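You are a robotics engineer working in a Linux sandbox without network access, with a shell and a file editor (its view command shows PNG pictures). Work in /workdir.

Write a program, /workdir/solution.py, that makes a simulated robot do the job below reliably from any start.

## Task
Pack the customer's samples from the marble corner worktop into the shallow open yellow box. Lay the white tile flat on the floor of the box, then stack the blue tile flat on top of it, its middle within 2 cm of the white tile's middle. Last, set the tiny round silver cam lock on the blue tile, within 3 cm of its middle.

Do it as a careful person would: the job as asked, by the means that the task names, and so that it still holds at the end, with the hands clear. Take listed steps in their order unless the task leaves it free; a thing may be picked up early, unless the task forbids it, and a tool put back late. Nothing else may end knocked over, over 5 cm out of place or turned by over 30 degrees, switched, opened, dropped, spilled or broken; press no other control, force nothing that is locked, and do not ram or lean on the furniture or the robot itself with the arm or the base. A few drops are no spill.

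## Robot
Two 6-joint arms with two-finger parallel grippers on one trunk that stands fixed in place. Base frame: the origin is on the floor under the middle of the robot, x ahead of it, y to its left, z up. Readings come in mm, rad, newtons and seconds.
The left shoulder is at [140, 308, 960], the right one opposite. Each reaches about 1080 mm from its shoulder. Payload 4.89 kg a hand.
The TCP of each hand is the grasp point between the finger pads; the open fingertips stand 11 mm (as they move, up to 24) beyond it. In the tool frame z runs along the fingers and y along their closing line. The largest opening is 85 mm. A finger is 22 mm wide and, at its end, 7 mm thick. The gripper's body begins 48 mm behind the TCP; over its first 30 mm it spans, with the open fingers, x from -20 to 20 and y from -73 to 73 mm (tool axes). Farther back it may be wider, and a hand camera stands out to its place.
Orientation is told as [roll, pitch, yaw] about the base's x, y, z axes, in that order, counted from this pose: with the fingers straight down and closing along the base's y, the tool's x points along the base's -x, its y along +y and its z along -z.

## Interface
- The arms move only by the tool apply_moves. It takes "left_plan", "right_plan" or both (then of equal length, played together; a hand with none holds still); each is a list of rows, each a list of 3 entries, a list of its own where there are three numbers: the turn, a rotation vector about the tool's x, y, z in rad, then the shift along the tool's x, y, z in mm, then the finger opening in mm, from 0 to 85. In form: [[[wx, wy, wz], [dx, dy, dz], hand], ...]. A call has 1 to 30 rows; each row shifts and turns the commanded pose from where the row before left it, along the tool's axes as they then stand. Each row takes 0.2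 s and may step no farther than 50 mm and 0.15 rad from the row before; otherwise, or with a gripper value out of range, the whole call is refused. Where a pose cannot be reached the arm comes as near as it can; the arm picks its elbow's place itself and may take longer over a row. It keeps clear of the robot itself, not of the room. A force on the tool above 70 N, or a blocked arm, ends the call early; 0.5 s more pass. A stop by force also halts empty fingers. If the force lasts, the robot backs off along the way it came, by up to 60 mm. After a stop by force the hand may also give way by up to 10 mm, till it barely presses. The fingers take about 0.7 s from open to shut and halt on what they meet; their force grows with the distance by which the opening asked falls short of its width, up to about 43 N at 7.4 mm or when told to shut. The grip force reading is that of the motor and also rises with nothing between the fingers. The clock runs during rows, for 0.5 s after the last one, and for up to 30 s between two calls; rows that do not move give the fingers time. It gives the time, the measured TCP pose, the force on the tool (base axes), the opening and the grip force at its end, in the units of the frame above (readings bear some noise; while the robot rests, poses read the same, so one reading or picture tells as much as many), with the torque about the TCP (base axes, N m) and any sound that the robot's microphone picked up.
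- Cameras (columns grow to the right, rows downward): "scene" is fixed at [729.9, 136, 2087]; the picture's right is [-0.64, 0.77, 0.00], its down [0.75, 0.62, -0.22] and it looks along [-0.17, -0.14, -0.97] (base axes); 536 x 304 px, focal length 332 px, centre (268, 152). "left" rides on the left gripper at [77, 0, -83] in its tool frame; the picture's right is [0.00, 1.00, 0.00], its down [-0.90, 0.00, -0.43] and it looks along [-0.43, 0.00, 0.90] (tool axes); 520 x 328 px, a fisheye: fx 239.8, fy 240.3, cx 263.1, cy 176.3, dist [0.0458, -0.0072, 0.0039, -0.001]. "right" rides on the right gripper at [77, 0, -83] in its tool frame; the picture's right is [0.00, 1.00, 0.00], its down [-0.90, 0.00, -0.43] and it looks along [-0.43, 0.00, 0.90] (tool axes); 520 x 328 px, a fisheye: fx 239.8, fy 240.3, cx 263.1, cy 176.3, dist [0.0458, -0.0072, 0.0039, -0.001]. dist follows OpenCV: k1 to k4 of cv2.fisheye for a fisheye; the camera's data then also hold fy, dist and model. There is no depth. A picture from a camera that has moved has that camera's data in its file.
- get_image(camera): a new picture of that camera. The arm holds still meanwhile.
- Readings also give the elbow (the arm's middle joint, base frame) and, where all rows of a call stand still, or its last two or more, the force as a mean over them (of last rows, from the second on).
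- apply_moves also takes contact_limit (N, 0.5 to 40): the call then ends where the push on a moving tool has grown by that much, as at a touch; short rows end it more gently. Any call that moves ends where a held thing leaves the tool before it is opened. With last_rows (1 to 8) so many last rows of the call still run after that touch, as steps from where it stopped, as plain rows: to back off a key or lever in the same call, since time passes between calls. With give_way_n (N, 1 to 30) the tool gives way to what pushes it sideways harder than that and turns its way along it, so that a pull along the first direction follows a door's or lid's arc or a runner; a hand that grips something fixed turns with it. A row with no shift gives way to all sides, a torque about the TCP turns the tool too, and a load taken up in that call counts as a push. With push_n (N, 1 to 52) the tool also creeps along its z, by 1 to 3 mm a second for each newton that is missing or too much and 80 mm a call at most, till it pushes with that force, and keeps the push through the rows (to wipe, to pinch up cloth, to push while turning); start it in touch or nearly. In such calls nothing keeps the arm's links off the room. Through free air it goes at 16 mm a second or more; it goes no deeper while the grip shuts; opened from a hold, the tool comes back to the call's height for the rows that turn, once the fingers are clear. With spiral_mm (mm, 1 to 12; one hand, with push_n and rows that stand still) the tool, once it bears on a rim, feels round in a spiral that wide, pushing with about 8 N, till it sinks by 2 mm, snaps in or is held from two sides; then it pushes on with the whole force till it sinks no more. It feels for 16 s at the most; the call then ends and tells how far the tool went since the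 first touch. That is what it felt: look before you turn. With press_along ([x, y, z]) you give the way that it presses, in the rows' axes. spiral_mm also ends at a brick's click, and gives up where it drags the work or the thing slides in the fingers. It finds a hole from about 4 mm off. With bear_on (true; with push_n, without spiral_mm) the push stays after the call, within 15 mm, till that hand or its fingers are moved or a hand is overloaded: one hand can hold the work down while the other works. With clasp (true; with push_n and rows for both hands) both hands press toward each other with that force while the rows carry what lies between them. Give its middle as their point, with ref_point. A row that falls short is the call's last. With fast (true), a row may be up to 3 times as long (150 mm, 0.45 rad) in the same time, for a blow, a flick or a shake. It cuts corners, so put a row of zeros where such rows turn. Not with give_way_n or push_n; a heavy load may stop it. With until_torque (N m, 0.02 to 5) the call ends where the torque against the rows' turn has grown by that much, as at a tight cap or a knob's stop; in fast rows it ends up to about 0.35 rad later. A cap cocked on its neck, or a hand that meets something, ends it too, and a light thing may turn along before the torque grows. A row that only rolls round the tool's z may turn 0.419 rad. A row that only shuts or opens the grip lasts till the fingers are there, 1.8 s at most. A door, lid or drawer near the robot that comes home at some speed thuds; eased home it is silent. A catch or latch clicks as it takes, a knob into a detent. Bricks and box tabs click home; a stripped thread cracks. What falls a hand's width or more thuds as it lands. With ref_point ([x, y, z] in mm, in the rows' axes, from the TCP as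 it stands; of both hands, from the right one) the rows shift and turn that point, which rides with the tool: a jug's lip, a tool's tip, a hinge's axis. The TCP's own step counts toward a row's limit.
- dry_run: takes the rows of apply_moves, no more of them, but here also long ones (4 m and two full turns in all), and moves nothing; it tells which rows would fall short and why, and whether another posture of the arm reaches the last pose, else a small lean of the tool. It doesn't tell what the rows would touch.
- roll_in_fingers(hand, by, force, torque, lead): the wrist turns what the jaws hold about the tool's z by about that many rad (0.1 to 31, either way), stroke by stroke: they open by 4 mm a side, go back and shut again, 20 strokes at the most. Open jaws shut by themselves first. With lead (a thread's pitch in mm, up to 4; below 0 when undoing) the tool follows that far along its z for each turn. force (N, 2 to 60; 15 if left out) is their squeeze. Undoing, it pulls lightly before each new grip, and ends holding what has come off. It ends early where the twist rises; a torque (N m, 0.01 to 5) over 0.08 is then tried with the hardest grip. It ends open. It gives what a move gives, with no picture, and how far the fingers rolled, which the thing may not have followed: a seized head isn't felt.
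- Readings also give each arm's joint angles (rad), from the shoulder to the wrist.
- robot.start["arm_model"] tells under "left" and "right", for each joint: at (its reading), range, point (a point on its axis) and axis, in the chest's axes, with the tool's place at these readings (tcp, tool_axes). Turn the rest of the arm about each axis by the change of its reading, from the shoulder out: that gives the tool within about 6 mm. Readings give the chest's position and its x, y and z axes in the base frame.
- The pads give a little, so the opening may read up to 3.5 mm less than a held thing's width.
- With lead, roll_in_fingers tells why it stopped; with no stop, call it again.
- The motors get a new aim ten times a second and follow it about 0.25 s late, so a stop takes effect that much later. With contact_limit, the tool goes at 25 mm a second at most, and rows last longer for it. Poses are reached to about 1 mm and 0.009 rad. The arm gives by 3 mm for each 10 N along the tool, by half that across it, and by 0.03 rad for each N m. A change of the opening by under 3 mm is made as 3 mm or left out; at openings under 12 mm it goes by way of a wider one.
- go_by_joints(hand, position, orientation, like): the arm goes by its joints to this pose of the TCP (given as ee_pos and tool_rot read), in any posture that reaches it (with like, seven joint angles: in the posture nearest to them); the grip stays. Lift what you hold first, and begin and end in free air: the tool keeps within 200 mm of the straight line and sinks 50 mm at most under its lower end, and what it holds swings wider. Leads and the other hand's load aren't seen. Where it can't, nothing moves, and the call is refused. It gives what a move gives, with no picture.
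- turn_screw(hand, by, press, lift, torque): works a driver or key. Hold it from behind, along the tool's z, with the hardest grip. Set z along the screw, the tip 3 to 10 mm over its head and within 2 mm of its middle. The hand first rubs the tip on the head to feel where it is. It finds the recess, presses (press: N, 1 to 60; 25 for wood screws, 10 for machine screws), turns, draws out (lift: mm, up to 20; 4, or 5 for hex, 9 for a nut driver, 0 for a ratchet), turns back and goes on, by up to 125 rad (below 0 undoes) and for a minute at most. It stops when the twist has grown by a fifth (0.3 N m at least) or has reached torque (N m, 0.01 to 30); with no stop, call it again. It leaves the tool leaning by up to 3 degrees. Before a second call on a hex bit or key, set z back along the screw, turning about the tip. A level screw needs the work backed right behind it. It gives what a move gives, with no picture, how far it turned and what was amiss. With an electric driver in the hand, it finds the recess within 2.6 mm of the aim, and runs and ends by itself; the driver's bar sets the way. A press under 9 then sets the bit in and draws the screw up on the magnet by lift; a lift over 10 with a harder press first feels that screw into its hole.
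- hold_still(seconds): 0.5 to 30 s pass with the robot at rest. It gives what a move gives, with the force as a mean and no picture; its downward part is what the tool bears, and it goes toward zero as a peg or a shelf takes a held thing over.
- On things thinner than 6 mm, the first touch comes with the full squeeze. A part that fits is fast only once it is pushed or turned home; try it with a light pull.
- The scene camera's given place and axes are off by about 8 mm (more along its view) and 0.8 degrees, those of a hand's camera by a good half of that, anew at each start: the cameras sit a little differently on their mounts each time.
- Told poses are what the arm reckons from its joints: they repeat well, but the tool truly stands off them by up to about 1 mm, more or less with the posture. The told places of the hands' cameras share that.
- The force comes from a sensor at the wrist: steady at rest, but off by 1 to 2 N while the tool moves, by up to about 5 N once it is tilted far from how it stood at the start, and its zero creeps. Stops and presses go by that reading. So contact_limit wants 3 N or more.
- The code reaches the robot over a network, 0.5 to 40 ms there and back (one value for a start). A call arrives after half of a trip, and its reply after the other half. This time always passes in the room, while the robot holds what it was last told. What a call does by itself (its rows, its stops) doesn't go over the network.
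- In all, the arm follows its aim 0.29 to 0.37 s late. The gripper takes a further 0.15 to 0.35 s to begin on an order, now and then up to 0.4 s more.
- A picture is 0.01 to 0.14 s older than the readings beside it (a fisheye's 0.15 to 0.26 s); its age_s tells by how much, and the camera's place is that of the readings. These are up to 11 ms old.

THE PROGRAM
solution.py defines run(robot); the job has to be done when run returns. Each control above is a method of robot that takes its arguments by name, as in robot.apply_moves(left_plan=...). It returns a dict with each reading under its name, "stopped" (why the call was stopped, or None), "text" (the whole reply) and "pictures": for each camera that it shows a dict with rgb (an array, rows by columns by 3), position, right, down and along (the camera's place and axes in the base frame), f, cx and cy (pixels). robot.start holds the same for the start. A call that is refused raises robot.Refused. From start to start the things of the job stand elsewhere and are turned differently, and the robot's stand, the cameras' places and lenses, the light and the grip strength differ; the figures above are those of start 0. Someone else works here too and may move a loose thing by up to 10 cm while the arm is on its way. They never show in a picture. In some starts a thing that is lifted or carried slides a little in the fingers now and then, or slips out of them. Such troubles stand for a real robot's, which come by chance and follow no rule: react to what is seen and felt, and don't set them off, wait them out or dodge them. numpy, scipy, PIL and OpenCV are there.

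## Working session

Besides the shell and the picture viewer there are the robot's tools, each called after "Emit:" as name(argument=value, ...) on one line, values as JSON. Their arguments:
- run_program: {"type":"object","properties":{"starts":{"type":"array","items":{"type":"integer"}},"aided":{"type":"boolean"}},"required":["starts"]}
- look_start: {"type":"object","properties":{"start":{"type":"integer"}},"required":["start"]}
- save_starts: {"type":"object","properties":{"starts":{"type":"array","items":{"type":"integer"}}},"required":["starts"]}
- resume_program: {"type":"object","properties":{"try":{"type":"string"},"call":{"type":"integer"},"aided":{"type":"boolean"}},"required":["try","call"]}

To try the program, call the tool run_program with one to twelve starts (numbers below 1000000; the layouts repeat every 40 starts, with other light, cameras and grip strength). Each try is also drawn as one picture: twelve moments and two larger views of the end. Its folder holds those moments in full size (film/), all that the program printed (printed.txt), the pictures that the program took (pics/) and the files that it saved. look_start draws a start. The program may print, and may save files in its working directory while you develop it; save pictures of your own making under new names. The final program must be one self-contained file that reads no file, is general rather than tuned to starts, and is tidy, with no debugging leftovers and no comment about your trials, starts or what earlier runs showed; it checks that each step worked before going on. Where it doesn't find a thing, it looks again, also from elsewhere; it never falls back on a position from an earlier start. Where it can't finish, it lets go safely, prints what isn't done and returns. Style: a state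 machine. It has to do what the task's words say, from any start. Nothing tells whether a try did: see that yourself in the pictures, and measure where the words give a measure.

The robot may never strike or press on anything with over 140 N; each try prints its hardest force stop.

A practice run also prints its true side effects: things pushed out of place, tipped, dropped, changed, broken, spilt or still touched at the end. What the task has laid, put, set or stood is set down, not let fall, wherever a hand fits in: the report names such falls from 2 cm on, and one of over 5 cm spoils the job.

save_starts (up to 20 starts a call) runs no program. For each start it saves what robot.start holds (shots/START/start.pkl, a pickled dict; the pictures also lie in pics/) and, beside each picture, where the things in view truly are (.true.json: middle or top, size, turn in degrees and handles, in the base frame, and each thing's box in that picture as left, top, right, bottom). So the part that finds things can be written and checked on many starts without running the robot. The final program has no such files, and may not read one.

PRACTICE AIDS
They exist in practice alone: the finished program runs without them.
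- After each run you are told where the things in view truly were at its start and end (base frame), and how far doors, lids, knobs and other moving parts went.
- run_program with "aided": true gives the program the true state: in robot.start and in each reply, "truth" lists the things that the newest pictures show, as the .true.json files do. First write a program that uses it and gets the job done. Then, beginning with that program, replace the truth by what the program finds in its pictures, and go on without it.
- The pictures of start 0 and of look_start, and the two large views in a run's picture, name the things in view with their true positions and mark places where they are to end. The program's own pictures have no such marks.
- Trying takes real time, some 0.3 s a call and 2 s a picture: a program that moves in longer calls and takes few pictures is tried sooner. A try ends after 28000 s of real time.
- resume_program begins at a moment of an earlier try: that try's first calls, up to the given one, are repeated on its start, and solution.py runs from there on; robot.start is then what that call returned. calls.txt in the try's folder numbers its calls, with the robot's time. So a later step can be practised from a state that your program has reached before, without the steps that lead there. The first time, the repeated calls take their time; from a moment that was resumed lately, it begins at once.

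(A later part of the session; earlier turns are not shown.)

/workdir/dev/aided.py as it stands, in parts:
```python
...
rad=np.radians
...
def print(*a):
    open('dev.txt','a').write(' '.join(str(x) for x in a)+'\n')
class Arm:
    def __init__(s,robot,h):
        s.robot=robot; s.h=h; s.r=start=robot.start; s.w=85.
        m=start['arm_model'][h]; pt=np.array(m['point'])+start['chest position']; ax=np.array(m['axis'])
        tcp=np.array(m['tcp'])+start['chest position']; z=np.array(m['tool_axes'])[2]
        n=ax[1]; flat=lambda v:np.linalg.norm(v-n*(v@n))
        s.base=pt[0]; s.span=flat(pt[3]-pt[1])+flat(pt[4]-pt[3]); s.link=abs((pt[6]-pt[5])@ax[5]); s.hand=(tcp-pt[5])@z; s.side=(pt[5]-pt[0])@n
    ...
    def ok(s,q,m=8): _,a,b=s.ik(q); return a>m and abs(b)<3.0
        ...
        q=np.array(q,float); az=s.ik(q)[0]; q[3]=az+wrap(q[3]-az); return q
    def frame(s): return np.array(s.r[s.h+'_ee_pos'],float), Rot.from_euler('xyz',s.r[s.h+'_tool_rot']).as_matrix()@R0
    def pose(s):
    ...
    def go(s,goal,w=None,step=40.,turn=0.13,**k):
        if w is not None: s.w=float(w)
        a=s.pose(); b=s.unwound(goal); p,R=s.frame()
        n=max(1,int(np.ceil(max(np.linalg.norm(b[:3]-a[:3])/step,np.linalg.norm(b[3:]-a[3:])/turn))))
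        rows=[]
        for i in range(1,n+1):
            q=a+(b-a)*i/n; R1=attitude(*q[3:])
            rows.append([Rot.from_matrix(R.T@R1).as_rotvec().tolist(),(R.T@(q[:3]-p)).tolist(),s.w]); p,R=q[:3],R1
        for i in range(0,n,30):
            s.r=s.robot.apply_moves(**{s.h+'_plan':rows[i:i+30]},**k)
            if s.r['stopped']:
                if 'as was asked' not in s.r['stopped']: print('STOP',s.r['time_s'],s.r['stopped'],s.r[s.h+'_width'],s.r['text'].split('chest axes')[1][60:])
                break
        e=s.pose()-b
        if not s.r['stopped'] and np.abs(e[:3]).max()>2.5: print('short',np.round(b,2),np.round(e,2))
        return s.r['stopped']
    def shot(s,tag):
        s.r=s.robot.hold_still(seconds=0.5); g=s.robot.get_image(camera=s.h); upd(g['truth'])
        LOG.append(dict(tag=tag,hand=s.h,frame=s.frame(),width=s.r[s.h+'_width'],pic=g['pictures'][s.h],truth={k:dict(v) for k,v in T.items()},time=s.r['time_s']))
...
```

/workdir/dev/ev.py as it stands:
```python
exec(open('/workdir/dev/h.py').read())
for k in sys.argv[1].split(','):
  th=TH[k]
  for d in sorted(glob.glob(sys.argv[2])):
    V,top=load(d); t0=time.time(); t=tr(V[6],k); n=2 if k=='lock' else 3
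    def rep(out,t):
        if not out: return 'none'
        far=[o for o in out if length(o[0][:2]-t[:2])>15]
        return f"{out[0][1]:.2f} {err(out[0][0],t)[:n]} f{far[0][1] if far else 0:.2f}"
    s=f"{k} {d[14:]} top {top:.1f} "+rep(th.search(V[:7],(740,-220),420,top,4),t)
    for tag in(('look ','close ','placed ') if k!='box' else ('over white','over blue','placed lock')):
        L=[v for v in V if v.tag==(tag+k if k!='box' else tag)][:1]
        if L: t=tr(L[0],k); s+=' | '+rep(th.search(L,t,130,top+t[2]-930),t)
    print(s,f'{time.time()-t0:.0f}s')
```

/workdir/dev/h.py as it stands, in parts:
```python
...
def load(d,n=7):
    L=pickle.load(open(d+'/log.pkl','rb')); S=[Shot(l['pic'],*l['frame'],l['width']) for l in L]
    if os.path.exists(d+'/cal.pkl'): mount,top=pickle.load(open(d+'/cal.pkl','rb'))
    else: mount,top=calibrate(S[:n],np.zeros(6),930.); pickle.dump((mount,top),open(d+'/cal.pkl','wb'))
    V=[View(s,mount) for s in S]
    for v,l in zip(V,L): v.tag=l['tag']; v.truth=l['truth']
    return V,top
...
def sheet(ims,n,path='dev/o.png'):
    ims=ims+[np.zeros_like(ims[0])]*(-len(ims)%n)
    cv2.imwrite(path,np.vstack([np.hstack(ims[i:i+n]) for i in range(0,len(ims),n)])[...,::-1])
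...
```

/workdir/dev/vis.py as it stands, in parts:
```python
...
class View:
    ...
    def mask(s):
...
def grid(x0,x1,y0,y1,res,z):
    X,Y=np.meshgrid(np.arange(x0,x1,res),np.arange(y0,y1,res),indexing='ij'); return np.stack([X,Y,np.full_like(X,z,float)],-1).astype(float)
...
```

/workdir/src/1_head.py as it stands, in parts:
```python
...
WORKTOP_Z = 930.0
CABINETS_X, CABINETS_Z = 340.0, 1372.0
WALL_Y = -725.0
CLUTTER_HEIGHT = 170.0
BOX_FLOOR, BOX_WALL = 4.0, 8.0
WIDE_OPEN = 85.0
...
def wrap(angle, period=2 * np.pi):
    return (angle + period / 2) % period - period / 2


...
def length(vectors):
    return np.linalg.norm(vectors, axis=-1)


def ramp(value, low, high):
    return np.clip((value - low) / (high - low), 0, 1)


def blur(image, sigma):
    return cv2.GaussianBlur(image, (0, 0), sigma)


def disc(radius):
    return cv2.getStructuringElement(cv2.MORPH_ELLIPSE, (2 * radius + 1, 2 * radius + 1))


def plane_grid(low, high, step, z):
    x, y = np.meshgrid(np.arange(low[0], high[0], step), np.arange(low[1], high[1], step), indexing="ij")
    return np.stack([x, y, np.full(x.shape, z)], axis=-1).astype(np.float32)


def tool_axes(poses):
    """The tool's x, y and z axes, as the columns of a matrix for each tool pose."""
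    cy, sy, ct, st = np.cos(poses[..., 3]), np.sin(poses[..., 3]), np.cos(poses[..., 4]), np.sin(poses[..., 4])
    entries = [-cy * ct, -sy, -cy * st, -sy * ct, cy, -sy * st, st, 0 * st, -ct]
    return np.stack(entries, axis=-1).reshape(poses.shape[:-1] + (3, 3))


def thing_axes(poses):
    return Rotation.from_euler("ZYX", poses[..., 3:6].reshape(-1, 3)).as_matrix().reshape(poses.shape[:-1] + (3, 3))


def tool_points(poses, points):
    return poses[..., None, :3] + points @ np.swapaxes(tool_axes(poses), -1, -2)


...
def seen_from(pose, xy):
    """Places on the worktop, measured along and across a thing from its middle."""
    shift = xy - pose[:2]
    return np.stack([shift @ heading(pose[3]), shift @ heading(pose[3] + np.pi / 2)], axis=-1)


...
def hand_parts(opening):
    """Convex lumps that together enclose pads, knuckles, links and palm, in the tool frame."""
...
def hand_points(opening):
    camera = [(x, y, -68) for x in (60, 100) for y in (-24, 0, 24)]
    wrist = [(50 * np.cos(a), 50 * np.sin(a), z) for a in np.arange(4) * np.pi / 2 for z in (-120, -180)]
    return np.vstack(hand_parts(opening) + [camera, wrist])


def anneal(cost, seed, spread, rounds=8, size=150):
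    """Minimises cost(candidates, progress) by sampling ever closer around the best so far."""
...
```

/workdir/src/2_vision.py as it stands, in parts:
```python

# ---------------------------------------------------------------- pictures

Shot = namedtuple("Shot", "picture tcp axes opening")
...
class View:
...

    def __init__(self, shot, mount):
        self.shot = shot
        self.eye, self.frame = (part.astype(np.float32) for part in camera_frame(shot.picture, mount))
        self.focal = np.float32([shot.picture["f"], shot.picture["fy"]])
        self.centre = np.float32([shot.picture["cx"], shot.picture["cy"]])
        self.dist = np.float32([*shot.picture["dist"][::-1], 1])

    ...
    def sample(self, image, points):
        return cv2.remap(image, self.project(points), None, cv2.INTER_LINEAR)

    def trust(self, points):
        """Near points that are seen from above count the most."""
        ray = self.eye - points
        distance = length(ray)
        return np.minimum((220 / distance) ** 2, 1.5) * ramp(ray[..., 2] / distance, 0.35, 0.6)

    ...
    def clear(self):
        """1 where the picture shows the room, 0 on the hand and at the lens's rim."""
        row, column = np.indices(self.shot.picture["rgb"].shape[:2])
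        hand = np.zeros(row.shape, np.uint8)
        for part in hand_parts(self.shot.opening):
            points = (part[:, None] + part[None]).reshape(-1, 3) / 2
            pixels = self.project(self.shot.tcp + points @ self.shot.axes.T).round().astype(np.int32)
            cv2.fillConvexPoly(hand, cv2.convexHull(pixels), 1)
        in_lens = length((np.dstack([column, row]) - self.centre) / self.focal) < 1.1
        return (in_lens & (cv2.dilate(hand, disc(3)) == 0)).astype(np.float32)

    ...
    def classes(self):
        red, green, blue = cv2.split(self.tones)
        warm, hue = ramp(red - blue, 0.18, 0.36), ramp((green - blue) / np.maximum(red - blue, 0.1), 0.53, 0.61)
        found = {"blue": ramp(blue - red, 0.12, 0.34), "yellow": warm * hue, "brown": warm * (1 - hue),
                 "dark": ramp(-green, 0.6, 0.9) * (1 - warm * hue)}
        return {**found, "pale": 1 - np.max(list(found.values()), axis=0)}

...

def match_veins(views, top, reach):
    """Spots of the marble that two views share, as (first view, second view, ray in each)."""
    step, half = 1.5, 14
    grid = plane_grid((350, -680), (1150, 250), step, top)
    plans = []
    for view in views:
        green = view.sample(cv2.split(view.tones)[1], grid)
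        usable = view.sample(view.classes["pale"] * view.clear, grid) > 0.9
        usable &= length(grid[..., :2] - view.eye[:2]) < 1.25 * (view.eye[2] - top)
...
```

View /workdir/dev/o.png

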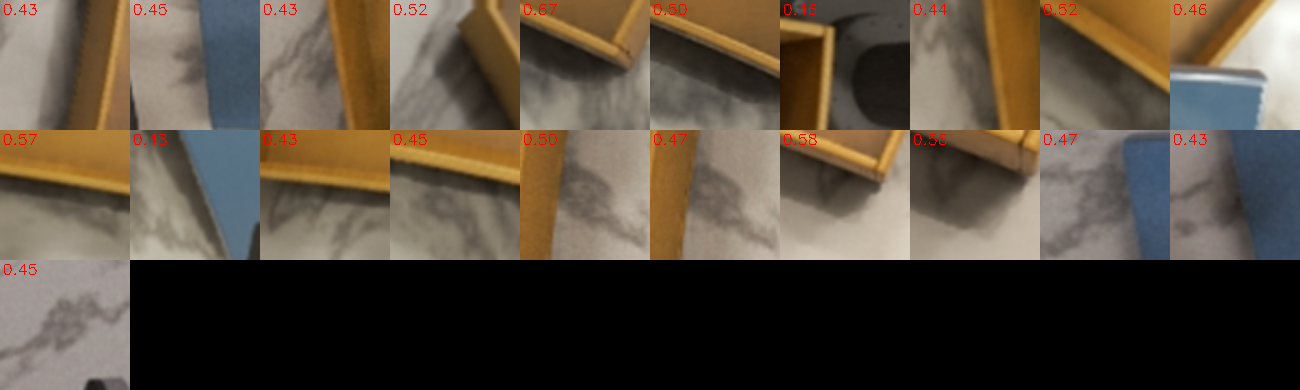

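```bash
cd /workdir && python3 - <<'E'
s=open('src/2_vision.py').read()
old=s[s.index("        red, green, blue = cv2.split(self.tones)\n        classes = self.classes"):s.index("def match_veins")]
new='''        _, green, blue = cv2.split(self.tones)
        classes = self.classes
        veins = ramp(np.abs(blur(green, 1.0) - blur(green, 2.5)), 0.002, 0.015)
        # The lock is a dark spot on the marble and a colourless one on the blue tile or in the box.
        coloured = np.maximum(classes["blue"], classes["yellow"])
        amid_colour = cv2.morphologyEx((coloured > 0.5).astype(np.uint8), cv2.MORPH_CLOSE, disc(20))
        between = cv2.morphologyEx(amid_colour, cv2.MORPH_GRADIENT, disc(2))
        layers = {"white tile": (blue / 0.1, 2 * np.maximum(veins, 1 - classes["pale"]), self.clear),
                  "blue tile": (1.5 * classes["blue"], 0.5 * (1 - classes["blue"]), self.clear),
                  "box": (1.5 * classes["yellow"], 0.5 * (1 - classes["yellow"]), self.clear),
                  "cam lock": (np.where(amid_colour, 1.5 * (1 - coloured), -green / 0.35),
                               np.maximum(coloured, classes["brown"]), self.clear * (1 - between))}
        return {name: cv2.merge(three) for name, three in layers.items()}


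'''
s=s.replace(old,new)
s=s.replace('''    def __init__(self, shot, mount):
        self.shot = shot
''','''    def __init__(self, shot, mount, hidden=()):
        self.shot = shot
        self.hidden = hand_parts(shot.opening) + list(hidden)
''').replace("for part in hand_parts(self.shot.opening):","for part in self.hidden:").replace("0 on the hand and at the lens's rim","0 on the hand, on its load and at the lens's rim")
open('src/2_vision.py','w').write(s)
E
cat > src/3_room.py <<'E'

# ---------------------------------------------------------------- the worktop

class Room:
    """A chart of the worktop: how high it is, where it ends and what tall things stand on it."""

    LOW, HIGH, CELL = (200, -760), (1300, 400), 2.0

    def __init__(self, top):
        self.top = top
        self.grid = plane_grid(self.LOW, self.HIGH, self.CELL, top)
        self.seen = {name: np.zeros(self.grid.shape[:2], bool) for name in ("any", "pale", "brown", "dark")}
        self.clutter = np.zeros(self.grid.shape[:2], np.float32)
        self.inset = np.zeros(self.grid.shape[:2], np.float32)

    def chart(self, *views):
        """Takes in more views. Seen from above, the floor and the carton are brown or dark, but only
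        the floor reaches to the robot."""
        for view in views:
            layers = cv2.merge([view.clear] + [view.classes[name] for name in ("pale", "brown", "dark")])
            found = view.sample(layers, self.grid) > 0.8
            found &= (found[..., 0] & (view.trust(self.grid) > 0.05))[..., None]
            for index, name in enumerate(self.seen):
                self.seen[name] |= found[..., index]

        def morph(mask, operation, radius):
            return cv2.morphologyEx(mask.astype(np.uint8), operation, disc(radius)) > 0

        def distance_to(mask):
            return self.CELL * cv2.distanceTransform((~mask).astype(np.uint8), cv2.DIST_L2, 5)

        patches, _ = ndimage.label(morph(morph(self.seen["brown"] | self.seen["dark"], cv2.MORPH_OPEN, 4),
                                         cv2.MORPH_CLOSE, 10))
        floor = (patches > 0) & np.isin(patches, patches[self.grid[..., 0] < 620])
        brown = morph(self.seen["brown"] & ~self.seen["pale"] & ~floor, cv2.MORPH_OPEN, 5)
        tall = np.zeros(brown.shape, np.uint8)
        for contour in cv2.findContours(brown.astype(np.uint8), cv2.RETR_EXTERNAL, cv2.CHAIN_APPROX_SIMPLE)[0]:
            if cv2.contourArea(contour) * self.CELL ** 2 > 2500:
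                cv2.fillConvexPoly(tall, cv2.convexHull(contour), 1)
        sink = morph(self.seen["dark"] & ~self.seen["pale"], cv2.MORPH_OPEN, 8)
        unseen = morph(~self.seen["any"], cv2.MORPH_OPEN, 20)
        self.clutter = CLUTTER_HEIGHT * (1 - ramp(distance_to(tall > 0), 10, 25))
        self.inset = distance_to(floor | sink | unseen | (tall > 0))

    def at(self, layer, points):
        row, column = (np.clip(((points[..., axis] - self.LOW[axis]) / self.CELL + 0.5).astype(int), 0,
                               layer.shape[axis] - 1) for axis in (0, 1))
        return layer[row, column]

    def heights(self, things, margin, open_box=True):
        """The height of whatever is on top at each place, with the things grown by the margin."""
        ground = self.top + self.clutter
        for thing in things:
            depth = (thing.size[:2] / 2 - np.abs(seen_from(thing.pose, self.grid[..., :2]))).min(-1)
            normal = thing_axes(thing.pose)[:, 2]
            z = thing.pose[2] + thing.size[2] - (self.grid[..., :2] - thing.pose[:2]) @ normal[:2] / normal[2]
            if thing.name == "box" and open_box:
                z = np.where(depth > BOX_WALL + margin, thing.pose[2] + BOX_FLOOR, z)
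            ground = np.where(depth > -margin, np.maximum(ground, z), ground)
        return Ground(self, ground)


class Ground(namedtuple("Ground", "room layer")):
    def under(self, points):
        return self.room.at(self.layer, points)

    def gap(self, points):
        """How far the nearest of each set of points stands above the ground."""
        return (points[..., 2] - self.under(points)).min(-1)


# ---------------------------------------------------------------- the arms

class Slipped(Exception):
    """The held thing has left the fingers."""


class Blocked(Exception):
    """A move met something that wasn't expected, or no clear way was found for it."""


Links = namedtuple("Links", "azimuth spare_reach roll elbow forearm_end wrist")


def effort(steps):
    """A measure in mm for steps between tool poses."""
    return np.hypot(length(steps[..., :3]), 120 * length(steps[..., 3:]))


def resample(path, step, turn):
    """Poses along a path, evenly spaced and no farther apart than step and turn."""
    path = np.asarray(path)
    steps = np.diff(path, axis=0)
    marks = np.r_[0, np.cumsum(np.maximum(length(steps[:, :3]) / step, length(steps[:, 3:]) / turn) + 1e-9)]
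    stops = np.linspace(0, marks[-1], int(np.ceil(marks[-1])) + 1)
    return np.stack([np.interp(stops, marks, part) for part in path.T], axis=-1)


class Arm:
    def __init__(self, robot, side):
        self.robot, self.side, self.reading = robot, side, robot.start
        self.opening = WIDE_OPEN
        self.load_width = None
        model = robot.start["arm_model"][side]
        joints = np.array(model["point"]) + robot.start["chest position"]
        aside, wrist_axis = np.array(model["axis"][1]), np.array(model["axis"][5])
        self.base = joints[0]
        self.upper_arm, self.forearm = length(np.cross([joints[3] - joints[1], joints[4] - joints[3]], aside))
        self.offset = (joints[5] - joints[0]) @ aside
        self.link = abs((joints[6] - joints[5]) @ wrist_axis)
        self.hand = np.subtract(model["tcp"], model["point"][5]) @ model["tool_axes"][2]

    def read(self, name):
        return np.array(self.reading[f"{self.side}_{name}"], float)

    @property
    def axes(self):
        return Rotation.from_euler("xyz", self.read("tool_rot")).as_matrix() @ np.diag([-1.0, 1.0, -1.0])

    @property
    def pose(self):
        _, tilt, yaw = self.read("tool_rot")
        return self.unwound(np.r_[self.read("ee_pos"), yaw, tilt])

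    def links(self, poses):
        """Where the arm stands for these tool poses."""
        axes = tool_axes(poses)
        wrist = poses[..., :3] - self.hand * axes[..., 2]
        out = wrist - self.base
        azimuth = np.arctan2(out[..., 1], out[..., 0]) - np.arcsin(np.clip(self.offset / length(out[..., :2]), -1, 1))
        ahead = np.stack([np.cos(azimuth), np.sin(azimuth), 0 * azimuth], axis=-1)
        aside = np.cross(UP[:3], ahead)
        link = np.cross(axes[..., 2], aside)
        link /= length(link)[..., None]
        end = wrist - self.link * link - self.offset * aside
        span = length(end - self.base)
        bend = (self.upper_arm ** 2 + span ** 2 - self.forearm ** 2) / (2 * self.upper_arm * span)
        slope = (np.arcsin((end[..., 2] - self.base[2]) / span) + np.arccos(np.clip(bend, -1, 1)))[..., None]
        elbow = self.base + self.upper_arm * (np.cos(slope) * ahead + np.sin(slope) * UP[:3])
        turned = poses[..., 3] - azimuth
        roll = turned + wrap(-np.arctan2((link * axes[..., 1]).sum(-1), -(link * axes[..., 0]).sum(-1)) - turned)
        return Links(azimuth, self.upper_arm + self.forearm - span, roll, elbow, end, wrist)

    def unwound(self, poses):
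        """The same poses, with the yaw that the last joint can turn to."""
        poses = np.array(poses, float)
        roll = self.links(poses).roll
        poses[..., 3] += wrap(roll) - roll
        return poses

    def strain(self, poses, ground):
        """By how many mm the poses overstep the arm's reach or bring its links too near the room."""
        links = self.links(poses)
        shares = np.array([0, 0.15, 0.3, 0.45, 0.6, 0.8, 1])[:, None]
        balls = links.elbow[..., None, :] * (1 - shares) + links.forearm_end[..., None, :] * shares
        balls = np.concatenate([balls, links.wrist[..., None, :]], axis=-2)
        radii = np.array([62, 62, 62, 48, 46, 46, 66, 66])
        to_cabinets = np.hypot(np.maximum(CABINETS_X - balls[..., 0], 0), np.maximum(CABINETS_Z - balls[..., 2], 0))
        free = np.minimum(np.minimum(to_cabinets, balls[..., 1] - WALL_Y), balls[..., 2] - ground.under(balls)) - radii
        overstep = [8 - links.spare_reach, 200 * (np.abs(links.roll) - 2.98), -free.min(-1),
                    200 * (poses[..., 4] - rad(66)), 200 * (rad(-30) - poses[..., 4])]
        return np.maximum(overstep, 0).sum(0)

    def trouble(self, poses, ground, opening, room=0.0):
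        """The strain, plus the mm that the hand lacks to stand this far clear of the ground."""
        gap = ground.gap(tool_points(poses, hand_points(opening)))
        return self.strain(poses, ground) + np.maximum(room - gap, 0)

    def send(self, rows, **guard):
        """Plays the rows; tells whether they ended at a touch that was asked for."""
        self.reading = self.robot.apply_moves(**{f"{self.side}_plan": rows}, **guard)
        stopped = self.reading["stopped"] or ""
        self.check_load("left the tool" in stopped)
        if stopped and "as was asked" not in stopped:
            raise Blocked(stopped)
        return bool(stopped)

    def check_load(self, reported=False):
        if self.load_width and (reported or self.read("width") < self.load_width - 5):
            self.load_width = None
            raise Slipped

    def follow(self, path, step=40.0, turn=0.12, **guard):
        """Goes through these poses from where the tool stands; tells whether it stopped at a touch."""
        position, axes, rows = self.read("ee_pos"), self.axes, []
        for pose in resample([self.pose, *path], step, turn)[1:]:
            share = 0
            while share < 1:
                spin = Rotation.from_matrix(axes.T @ tool_axes(pose)).as_rotvec()
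                shift = axes.T @ (pose[:3] - position)
                share = min(1, 0.145 / (length(spin) + 1e-9), 48 / (length(shift) + 1e-9))
                rows.append([(share * spin).tolist(), (share * shift).tolist(), self.opening])
                position, axes = position + share * axes @ shift, axes @ Rotation.from_rotvec(share * spin).as_matrix()
        return any(self.send(rows[first:first + 30], **guard) for first in range(0, len(rows), 30))

    def feel_down(self, pose):
        return self.follow([pose], step=4, contact_limit=4)

    def grip(self, opening):
        self.opening = float(opening)
        self.send([[[0, 0, 0], [0, 0, 0], self.opening]])
        return float(self.read("width"))

    def shoot(self):
        self.reading = self.robot.hold_still(seconds=0.5)
        self.check_load()
        picture = self.robot.get_image(camera=self.side)["pictures"][self.side]
        return Shot(picture, self.read("ee_pos"), self.axes, float(self.read("width")))


def find_way(start, goal, price, spread):
    """The cheapest path from start to goal over three free corners. price(poses) gives what each pose
    costs beside the way itself: (what must not be, what had better not be)."""
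    shares = np.linspace(0, 1, 12, endpoint=False)[:, None]

    def paths(corners):
        ends = np.ones((len(corners), 1, 1))
        knots = np.concatenate([ends * start, corners, ends * goal], axis=1)
        legs = knots[:, :-1, None] * (1 - shares) + knots[:, 1:, None] * shares
        return np.concatenate([legs.reshape(len(corners), -1, 5), knots[:, -1:]], axis=1)

    def cost(corners, _=None):
        path = paths(corners)
        faults, risks = price(path)
        steps = effort(np.diff(path, axis=1))
        return (steps * (1 + risks[:, 1:] + faults[:, 1:])).sum(1) + 60 * faults.max(1)

    corners = np.linspace(start, goal, 5)[None, 1:-1]
    if cost(corners)[0] > effort(goal - start) + 10:
        corners = anneal(cost, corners[0], spread, rounds=9, size=100)[:1]
    return paths(corners)[0], cost(corners)[0]

E
cat > /tmp/t.py <<'E'
exec(open('/workdir/dev/h.py').read())
class R: start=pickle.load(open('shots/7/start.pkl','rb'))
a=Arm(R,'right'); room=Room(930.); g=room.heights([],0)
print(a.base,a.upper_arm,a.forearm,a.offset,a.link,a.hand,a.links(np.array([732,-183,1030,1.45,0.03])))
for yaw,tilt in((0,0),(2.7,.44),(0,.3),(1.5,.4)):
  out=[]
  for x in range(420,1080,40):
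    P=a.unwound([(x,-330,z,yaw,tilt) for z in range(940,1100,2)]); ok=a.strain(P,g)==0; out.append(int(P[ok,2].max()) if ok.any() else 0)
  print(yaw,tilt,out)
ims=[]
for d in sorted(glob.glob('runs/007*')):
    V,top=load(d); room=Room(top); t0=time.time(); room.chart(*V[:7]); im=np.dstack([np.clip(room.inset*4,0,255)]*3).astype(np.uint8); im[room.clutter>50]=(170,90,40); ims.append(im[::-2,::-2].copy())
print(time.time()-t0); sheet(ims,6)
E
python3 /tmp/t.py; python3 dev/ev.py lock 'runs/007*'
```

```text
[  60.  -420.2  959.9] 424.9696328547754 391.98437015311583 134.00661999999997 100.02564999999998 242.06919000000002 Links(azimuth=np.float64(0.16011158157968441), spare_reach=np.float64(137.42011550675568), roll=np.float64(1.2897685147534683), elbow=array([ 272.18, -385.93, 1326.51]), forearm_end=array([ 655.5 , -324.03, 1272.79]), wrist=array([ 732.87, -175.79, 1271.96]))
0 0 [1062, 1062, 1062, 1062, 1056, 1048, 1026, 970, 962, 1012, 1062, 1062, 1056, 950, 0, 0, 0]
2.7 0.44 [1088, 1086, 1086, 1086, 1086, 1086, 1086, 1086, 1064, 1034, 1024, 1078, 1086, 1086, 1086, 1012, 0]
0 0.3 [1044, 1044, 1042, 1028, 1006, 950, 942, 986, 1044, 1044, 1044, 946, 0, 0, 0, 0, 0]
1.5 0.4 [1074, 1074, 1074, 1074, 1058, 1036, 980, 988, 1000, 1076, 1076, 1076, 1018, 0, 0, 0, 0]
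0.32576680183410645
lock 16 top 931.8 0.65 [-0.3  0.1] f0.38 | 0.68 [-0.3  0.5] f0.30 | 0.69 [-1.   0.6] f0.28 | 0.59 [-0.5 -1.7] f0.23 1s
lock 17 top 931.7 0.55 [0.9 0.9] f0.31 | 0.82 [0.6 0.1] f0.25 | 0.77 [1.4 0.2] f0.29 1s
lock 18 top 931.8 0.71 [0.7 1.2] f0.31 | 0.57 [0.1 1. ] f0.27 | 0.63 [1.1 1.4] f0.27 | 0.72 [2.2 0.9] f0.30 1s
lock 19 top 931.3 0.73 [2.  0.5] f0.32 | 0.74 [ 2.4 -0.2] f0.21 | 0.72 [1.9 0.5] f0.28 | 0.86 [-0.4 -1. ] f0.22 1s
lock 40 top 932.5 0.84 [-0.7 -0.6] f0.28 | 0.75 [-0.2  0.1] f0.32 | 0.69 [-0.2  0.4] f0.27 | 0.76 [-1.6 -1.3] f0.19 1s
lock 41 top 932.2 0.55 [4.9 3.1] f0.47 | 0.82 [0.7 1.3] f0.18 | 0.77 [1.3 0.1] f0.25 | 0.79 [-0.4  2.4] f0.31 1s
lock 42 top 930.6 0.78 [-0.7  2. ] f0.46 | 0.75 [-0.9  1. ] f0.24 | 0.79 [-1.   0.8] f0.25 | 0.62 [-3.   1.7] f0.21 1s
lock 44 top 932.4 0.66 [ 0.9 -1.2] f0.29 | 0.43 [-0.2 -1.9] f0.25 | 0.59 [ 0.3 -1.3] f0.21 | 0.30 [-123.3  -54.6] f0.30 1s
lock 46 top 930.4 0.55 [3.  3.6] f0.36 | 0.72 [-1.5 -1.3] f0.22 | 0.48 [-1.7 -0.6] f0.23 | 0.88 [-0.9  1.4] f0.27 1s
lock 47 top 930.6 0.66 [0.6 1. ] f0.34 | 0.63 [-0.9  2. ] f0.31 | 0.65 [-0.3  2.3] f0.24 | 0.61 [-1.4  0.4] f0.23 1s
lock 50 top 930.3 0.87 [ 0.3 -1.5] f0.28 | 0.81 [ 0.7 -2. ] f0.48 | 0.79 [-0.1 -2.1] f0.54 | 0.88 [0. 0.] f0.23 1s
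lock 52 top 932.2 0.62 [2.3 1.6] f0.35 | 0.62 [2.9 0.8] f0.31 | 0.41 [ 5.8 -1.9] f0.33 1s/workdir/src/3_room.py:30: RuntimeWarning: overflow encountered in multiply
  return self.CELL * cv2.distanceTransform((~mask).astype(np.uint8), cv2.DIST_L2, 5)
```

View /workdir/dev/o.png

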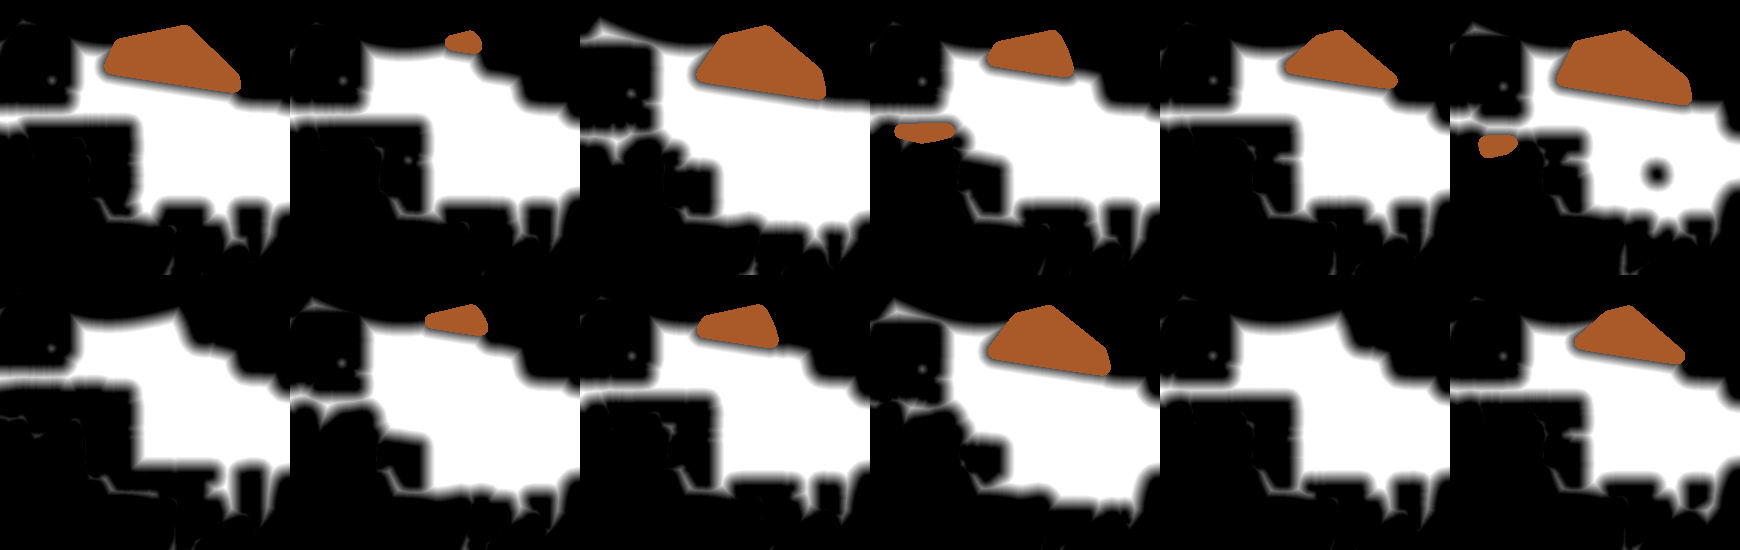

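```bash
cd /workdir && python3 - <<'E'
s=open('src/2_vision.py').read()
s=s.replace("        _, green, blue = cv2.split(self.tones)\n        classes","        red, green, blue = cv2.split(self.tones)\n        classes")
s=s.replace('''        coloured = np.maximum(classes["blue"], classes["yellow"])
        amid_colour = cv2.morphologyEx((coloured > 0.5).astype(np.uint8), cv2.MORPH_CLOSE, disc(20))
''','''        colour = np.abs(red - blue)
        amid_colour = cv2.morphologyEx((colour > 0.25).astype(np.uint8), cv2.MORPH_CLOSE, disc(20))
''').replace('''(np.where(amid_colour, 1.5 * (1 - coloured), -green / 0.35),
                               np.maximum(coloured, classes["brown"]), self.clear * (1 - between))}''','''(np.where(amid_colour, -colour / 0.25, -green / 0.35), ramp(colour, 0.3, 0.5),
                               self.clear * (1 - between))}''')
open('src/2_vision.py','w').write(s)
s=open('src/3_room.py').read()
old=s[s.index('        """Takes in more views.'):s.index("    def at(self")]
new='''        """Takes in more views. What is brown or dark is floor if it lies before a broad stretch of
        marble; behind one, dark is the sink and brown is something tall."""
        for view in views:
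            layers = cv2.merge([view.clear] + [view.classes[name] for name in ("pale", "brown", "dark")])
            found = view.sample(layers, self.grid) > 0.8
            found &= (found[..., 0] & (view.trust(self.grid) > 0.05))[..., None]
            for index, name in enumerate(self.seen):
                self.seen[name] |= found[..., index]

        def broad(mask, kernel):
            return cv2.morphologyEx(mask.astype(np.uint8), cv2.MORPH_OPEN, kernel) > 0

        def distance_to(mask):
            return self.CELL * np.minimum(cv2.distanceTransform((~mask).astype(np.uint8), cv2.DIST_L2, 5), 500)

        off = broad(self.seen["brown"] | self.seen["dark"] | ~self.seen["any"], disc(6))
        behind_edge = np.maximum.accumulate(broad(~off, np.ones((60, 25), np.uint8)), axis=0)
        brown = broad(self.seen["brown"] & ~self.seen["pale"] & behind_edge, disc(5))
        tall = np.zeros(brown.shape, np.uint8)
        for contour in cv2.findContours(brown.astype(np.uint8), cv2.RETR_EXTERNAL, cv2.CHAIN_APPROX_SIMPLE)[0]:
            if cv2.contourArea(contour) * self.CELL ** 2 > 2500:
                cv2.fillConvexPoly(tall, cv2.convexHull(contour), 1)
        self.clutter = CLUTTER_HEIGHT * (1 - ramp(distance_to(tall > 0), 10, 25))
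        self.inset = distance_to(~behind_edge | (tall > 0) | broad(off & ~self.seen["pale"], disc(14)))

'''
s=s.replace(old,new)
s=s.replace("[0, 0.15, 0.3, 0.45, 0.6, 0.8, 1]","[0, 0.14, 0.26, 0.42, 0.6, 0.8, 1]").replace("[62, 62, 62, 48, 46, 46, 66, 66]","[61, 61, 58, 48, 45, 45, 66, 66]")
open('src/3_room.py','w').write(s)
s=open('src/1_head.py').read()
s=s.replace("340.0, 1372.0","346.0, 1376.0").replace("BOX_FLOOR, BOX_WALL = 4.0, 8.0","BOX_FLOOR, BOX_WALL = 4.0, 5.0"); open('src/1_head.py','w').write(s)
E
python3 /tmp/t.py; python3 dev/ev.py lock 'runs/007*' | cut -d'|' -f2,4
```

```text
[  60.  -420.2  959.9] 424.9696328547754 391.98437015311583 134.00661999999997 100.02564999999998 242.06919000000002 Links(azimuth=np.float64(0.16011158157968441), spare_reach=np.float64(137.42011550675568), roll=np.float64(1.2897685147534683), elbow=array([ 272.18, -385.93, 1326.51]), forearm_end=array([ 655.5 , -324.03, 1272.79]), wrist=array([ 732.87, -175.79, 1271.96]))
0 0 [1066, 1066, 1066, 1066, 1066, 1056, 1034, 1010, 1012, 1036, 1066, 1066, 1056, 950, 0, 0, 0]
2.7 0.44 [1092, 1090, 1090, 1090, 1090, 1090, 1090, 1090, 1090, 1066, 1076, 1090, 1090, 1090, 1090, 1012, 0]
0 0.3 [1048, 1048, 1048, 1036, 1016, 1004, 990, 1010, 1048, 1048, 1046, 946, 0, 0, 0, 0, 0]
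1.5 0.4 [1078, 1078, 1078, 1078, 1066, 1056, 1050, 1014, 1030, 1080, 1080, 1080, 1018, 0, 0, 0, 0]
0.3219301700592041
 0.68 [-0.3  0.5] f0.33 | 0.87 [-0.3 -1.8] f0.63 1s
 0.82 [0.6 0.1] f0.25 
 0.57 [0.1 1. ] f0.27 | 0.88 [1.7 1.6] f0.45 1s
 0.74 [ 2.4 -0.2] f0.33 | 0.88 [-0.3 -0.4] f0.27 1s
 0.75 [-0.2  0.1] f0.32 | 0.89 [-1.6 -1.4] f0.31 1s
 0.82 [0.7 1.3] f0.19 | 0.89 [-0.8  2.2] f0.35 1s
 0.75 [-0.9  1. ] f0.24 | 0.86 [-2.7  1.9] f0.25 1s
 0.43 [-0.2 -1.9] f0.31 | 0.87 [ 0.  -1.4] f0.35 1s
 0.72 [-1.5 -1.3] f0.22 | 0.88 [-0.9  1.2] f0.27 1s
 0.63 [-0.9  2. ] f0.31 | 0.89 [-1.5  0.3] f0.47 1s
 0.81 [ 0.7 -2. ] f0.46 | 0.89 [-0.2  0.1] f0.26 1s
 0.62 [2.9 0.8] f0.31 
```

View /workdir/dev/o.png

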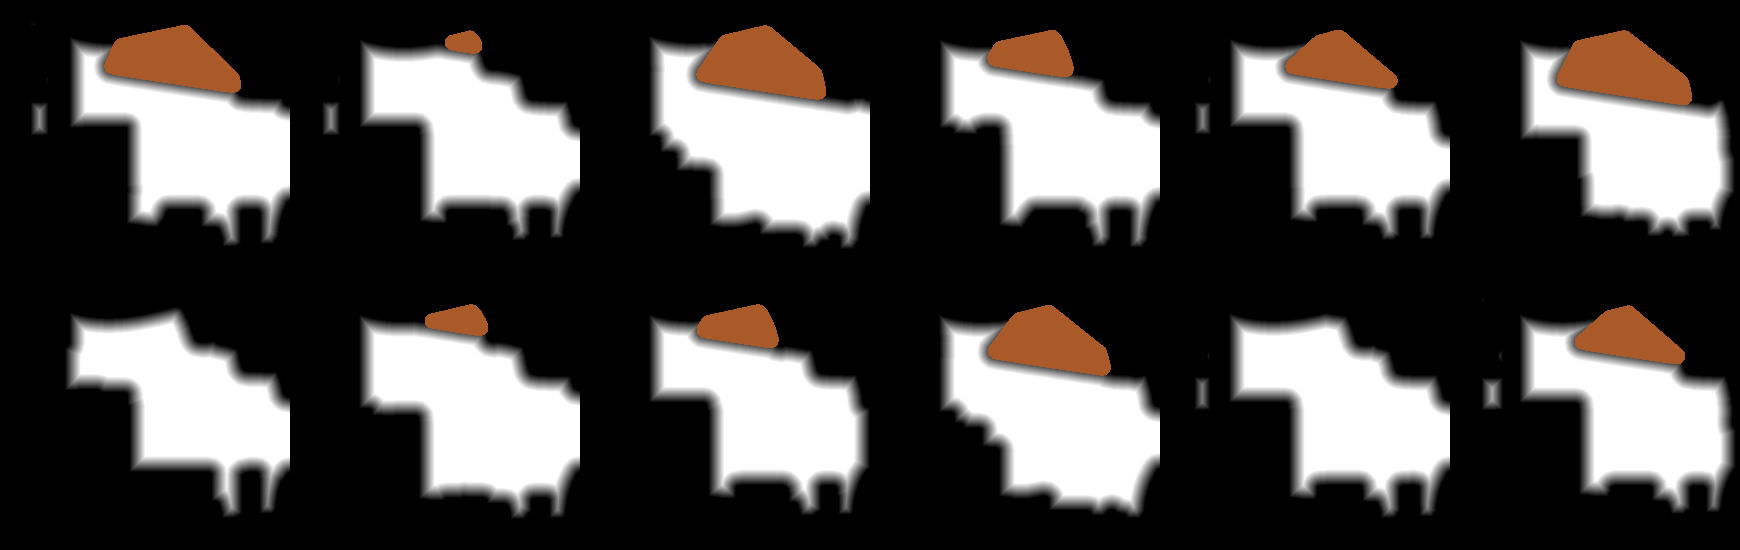

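```bash
cd /workdir; ls; wc -l src/*.py dev/*.py; cat dev/build.sh; cat dev/wrap.py
```

```text
dev
pics
runs
shots
solution.py
src
start0
  126 src/1_head.py
  242 src/2_vision.py
  229 src/3_room.py
  591 src/4_job.py
  126 dev/aided.py
   28 dev/base.py
   14 dev/ev.py
   77 dev/fit.py
   22 dev/geo.py
   23 dev/h.py
   19 dev/kin.py
   17 dev/mp.py
   10 dev/summ.py
   11 dev/truth.py
   85 dev/vis.py
   79 dev/wrap.py
 1699 total
#!/bin/sh
cd /workdir; cat src/[0-9]*.py > solution.py; [ "$1" = final ] || cat dev/wrap.py >> solution.py; python3 -m py_compile solution.py; rm -rf __pycache__


# ================= development wrapper =================
import pickle, time, builtins, traceback
np.set_printoptions(suppress=True, linewidth=200, precision=1)
_T={}; _LOG=[]; _OUT=open('dev.txt','w'); _NOW=[0.]; _MOVES=[]
def print(*a):
    _OUT.write(f'{_NOW[0]:6.1f} '+' '.join(str(x) for x in a)+'\n'); _OUT.flush()
def _upd(tr):
    tiles=[t for t in tr if t['name']=='wall tile']; new={}
    if len(tiles)==2: new['white'],new['blue']=tiles
    elif tiles:
        t=tiles[0]; c=[k for k in('white','blue') if k in _T]
        new[min(c,key=lambda k:length(np.subtract(_T[k]['centre'],t['centre']))) if len(c)==2 else 'white' if t['centre'][1]>-5 else 'blue']=t
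        if len(c)==2 and _JOB[0].item is not None and _JOB[0].item.name[:4] in('whit','blue') and min(length(np.subtract(_T[k]['centre'],t['centre'])) for k in c)>3: new={_JOB[0].item.name.split()[0]:t}
    for t in tr:
        if t['name']=='cam lock': new['lock']=t
        if t['name']=='kit tray' and 'centre' in t: new['box']=t
    for k,t in new.items():
        if k in _T and length(np.subtract(_T[k]['centre'],t['centre']))>4 and not _JOB[0].right.load_width: print('   truth',k,_T[k]['centre'],'->',t['centre'],t['yaw'],'tilt',t['tilt'])
    _T.update(new)
_JOB=[None]; _STATE=['']
class _Spy:
    def __init__(s,r): s.r=r; s.start=r.start; s.Refused=r.Refused
    def apply_moves(s,**k):
        o=s.r.apply_moves(**k); _NOW[0]=o['time_s']
        if o['stopped'] and 'as was asked' not in o['stopped']: print('   STOP',o['stopped'][:90],o['right_ee_pos'])
        return o
    def hold_still(s,**k):
        o=s.r.hold_still(**k); _NOW[0]=o['time_s']; s.last=o; return o
    def get_image(s,**k):
        o=s.r.get_image(**k); _upd(o.get('truth',[])); a=_JOB[0].right
        _LOG.append(dict(tag=_STATE[0],frame=(a.read('ee_pos'),a.axes),width=float(a.read('width')),pic=o['pictures']['right'],truth=dict(_T),time=_NOW[0],hold=_JOB[0].hold and tuple(_JOB[0].hold)))
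        return o
def _err(th,p):
    k=th.name.split()[0].replace('cam','lock')
    if p is None or k not in _T: return ''
    t=_T[k]; q=np.array([*t['centre'],rad(t['yaw']+(0 if k=='box' else 90))]); c=thing_points(p,np.array([[0,0,th.size[2]/2]]))[0]
    return f"err {np.r_[seen_from(q,c[:2]),c[2]-q[2]]} {0 if th.small else np.degrees(wrap(p[3]-q[3],np.pi)):.1f} tilt {np.degrees(p[4:])} true {t['tilt']}"
def _patch():
    for st in State:
        def mk(f,n):
            def g(self):
                _STATE[0]=n+' '+(self.item.name.split()[0] if self.item else ''); c=time.process_time(); print(_STATE[0].upper(),'' if self.into_box else 'aside')
                return f(self)
            return g
        setattr(Job,st.name.lower(),mk(getattr(Job,st.name.lower()),st.name.lower()))
    f0=Job.find
    def find(self,th,views,c,r):
        s=f0(self,th,views,c,r); print(f'   find {th.name} v{len(_LOG)-1} n{len(views)} {s.score:.2f}',None if s.pose is None else s.pose[:3],_err(th,s.pose)); return s
    Job.find=find
    f1=Arm.feel_down
    def fd(self,p):
        t=f1(self,p); print('   feel',t,f'{self.pose[2]-p[2]:.1f} above end; pose',self.pose[:3],np.degrees(self.pose[3:])); return t
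    Arm.feel_down=fd
    f2=Arm.follow
    def fo(self,path,**k):
        t=f2(self,path,**k); e=self.pose-self.unwound(path[-1])
        if not t and effort(e)>4: print('   SHORT',self.side,np.array(path[-1]),e)
        return t
    Arm.follow=fo
    f3=Job.pushing_stroke
    def ps(self,tile,*o):
        r=f3(self,tile,*o)
        if r: print('   push',r[0].side,seen_from(tile.pose,o[0][:2]),o[1],o[2],'tilt',np.degrees(r[1][4]).round(),'cost now',self.best_grasp(tile)[1].round(1))
        return r
    Job.pushing_stroke=ps
    f4=Job.aim
    def aim(self):
        h=self.hold; b=self.box.pose.copy(); r=f4(self); print('   hold',np.array(h)*[1,1,57.3],'->',np.array(self.hold)*[1,1,57.3] if h!=self.hold else 'same',_err(self.item,self.hold.thing_pose(self.right.pose)),'| box','MOVED' if (b!=self.box.pose).any() else '',_err(self.box,self.box.pose)[:28]); return r
    Job.aim=aim
def run(robot):
    _patch(); spy=_Spy(robot); job=_JOB[0]=Job(spy); _upd(robot.start.get('truth',[]))
    try: job.run()
    except Exception: print(traceback.format_exc()); builtins.print('CRASH',traceback.format_exc()[-600:])
    finally:
        pickle.dump(_LOG,open('log.pkl','wb')); pickle.dump((job.mount,job.room.top),open('cal.pkl','wb'))
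    L=open('dev.txt').read().splitlines()
    builtins.print(' / '.join(l[7:60] for l in L if l[7:11] in('The ','A mo','A fi','Not ','Both') or 'SHORT' in l), '| pushes',job.pushes,'surveys',job.surveys)
```

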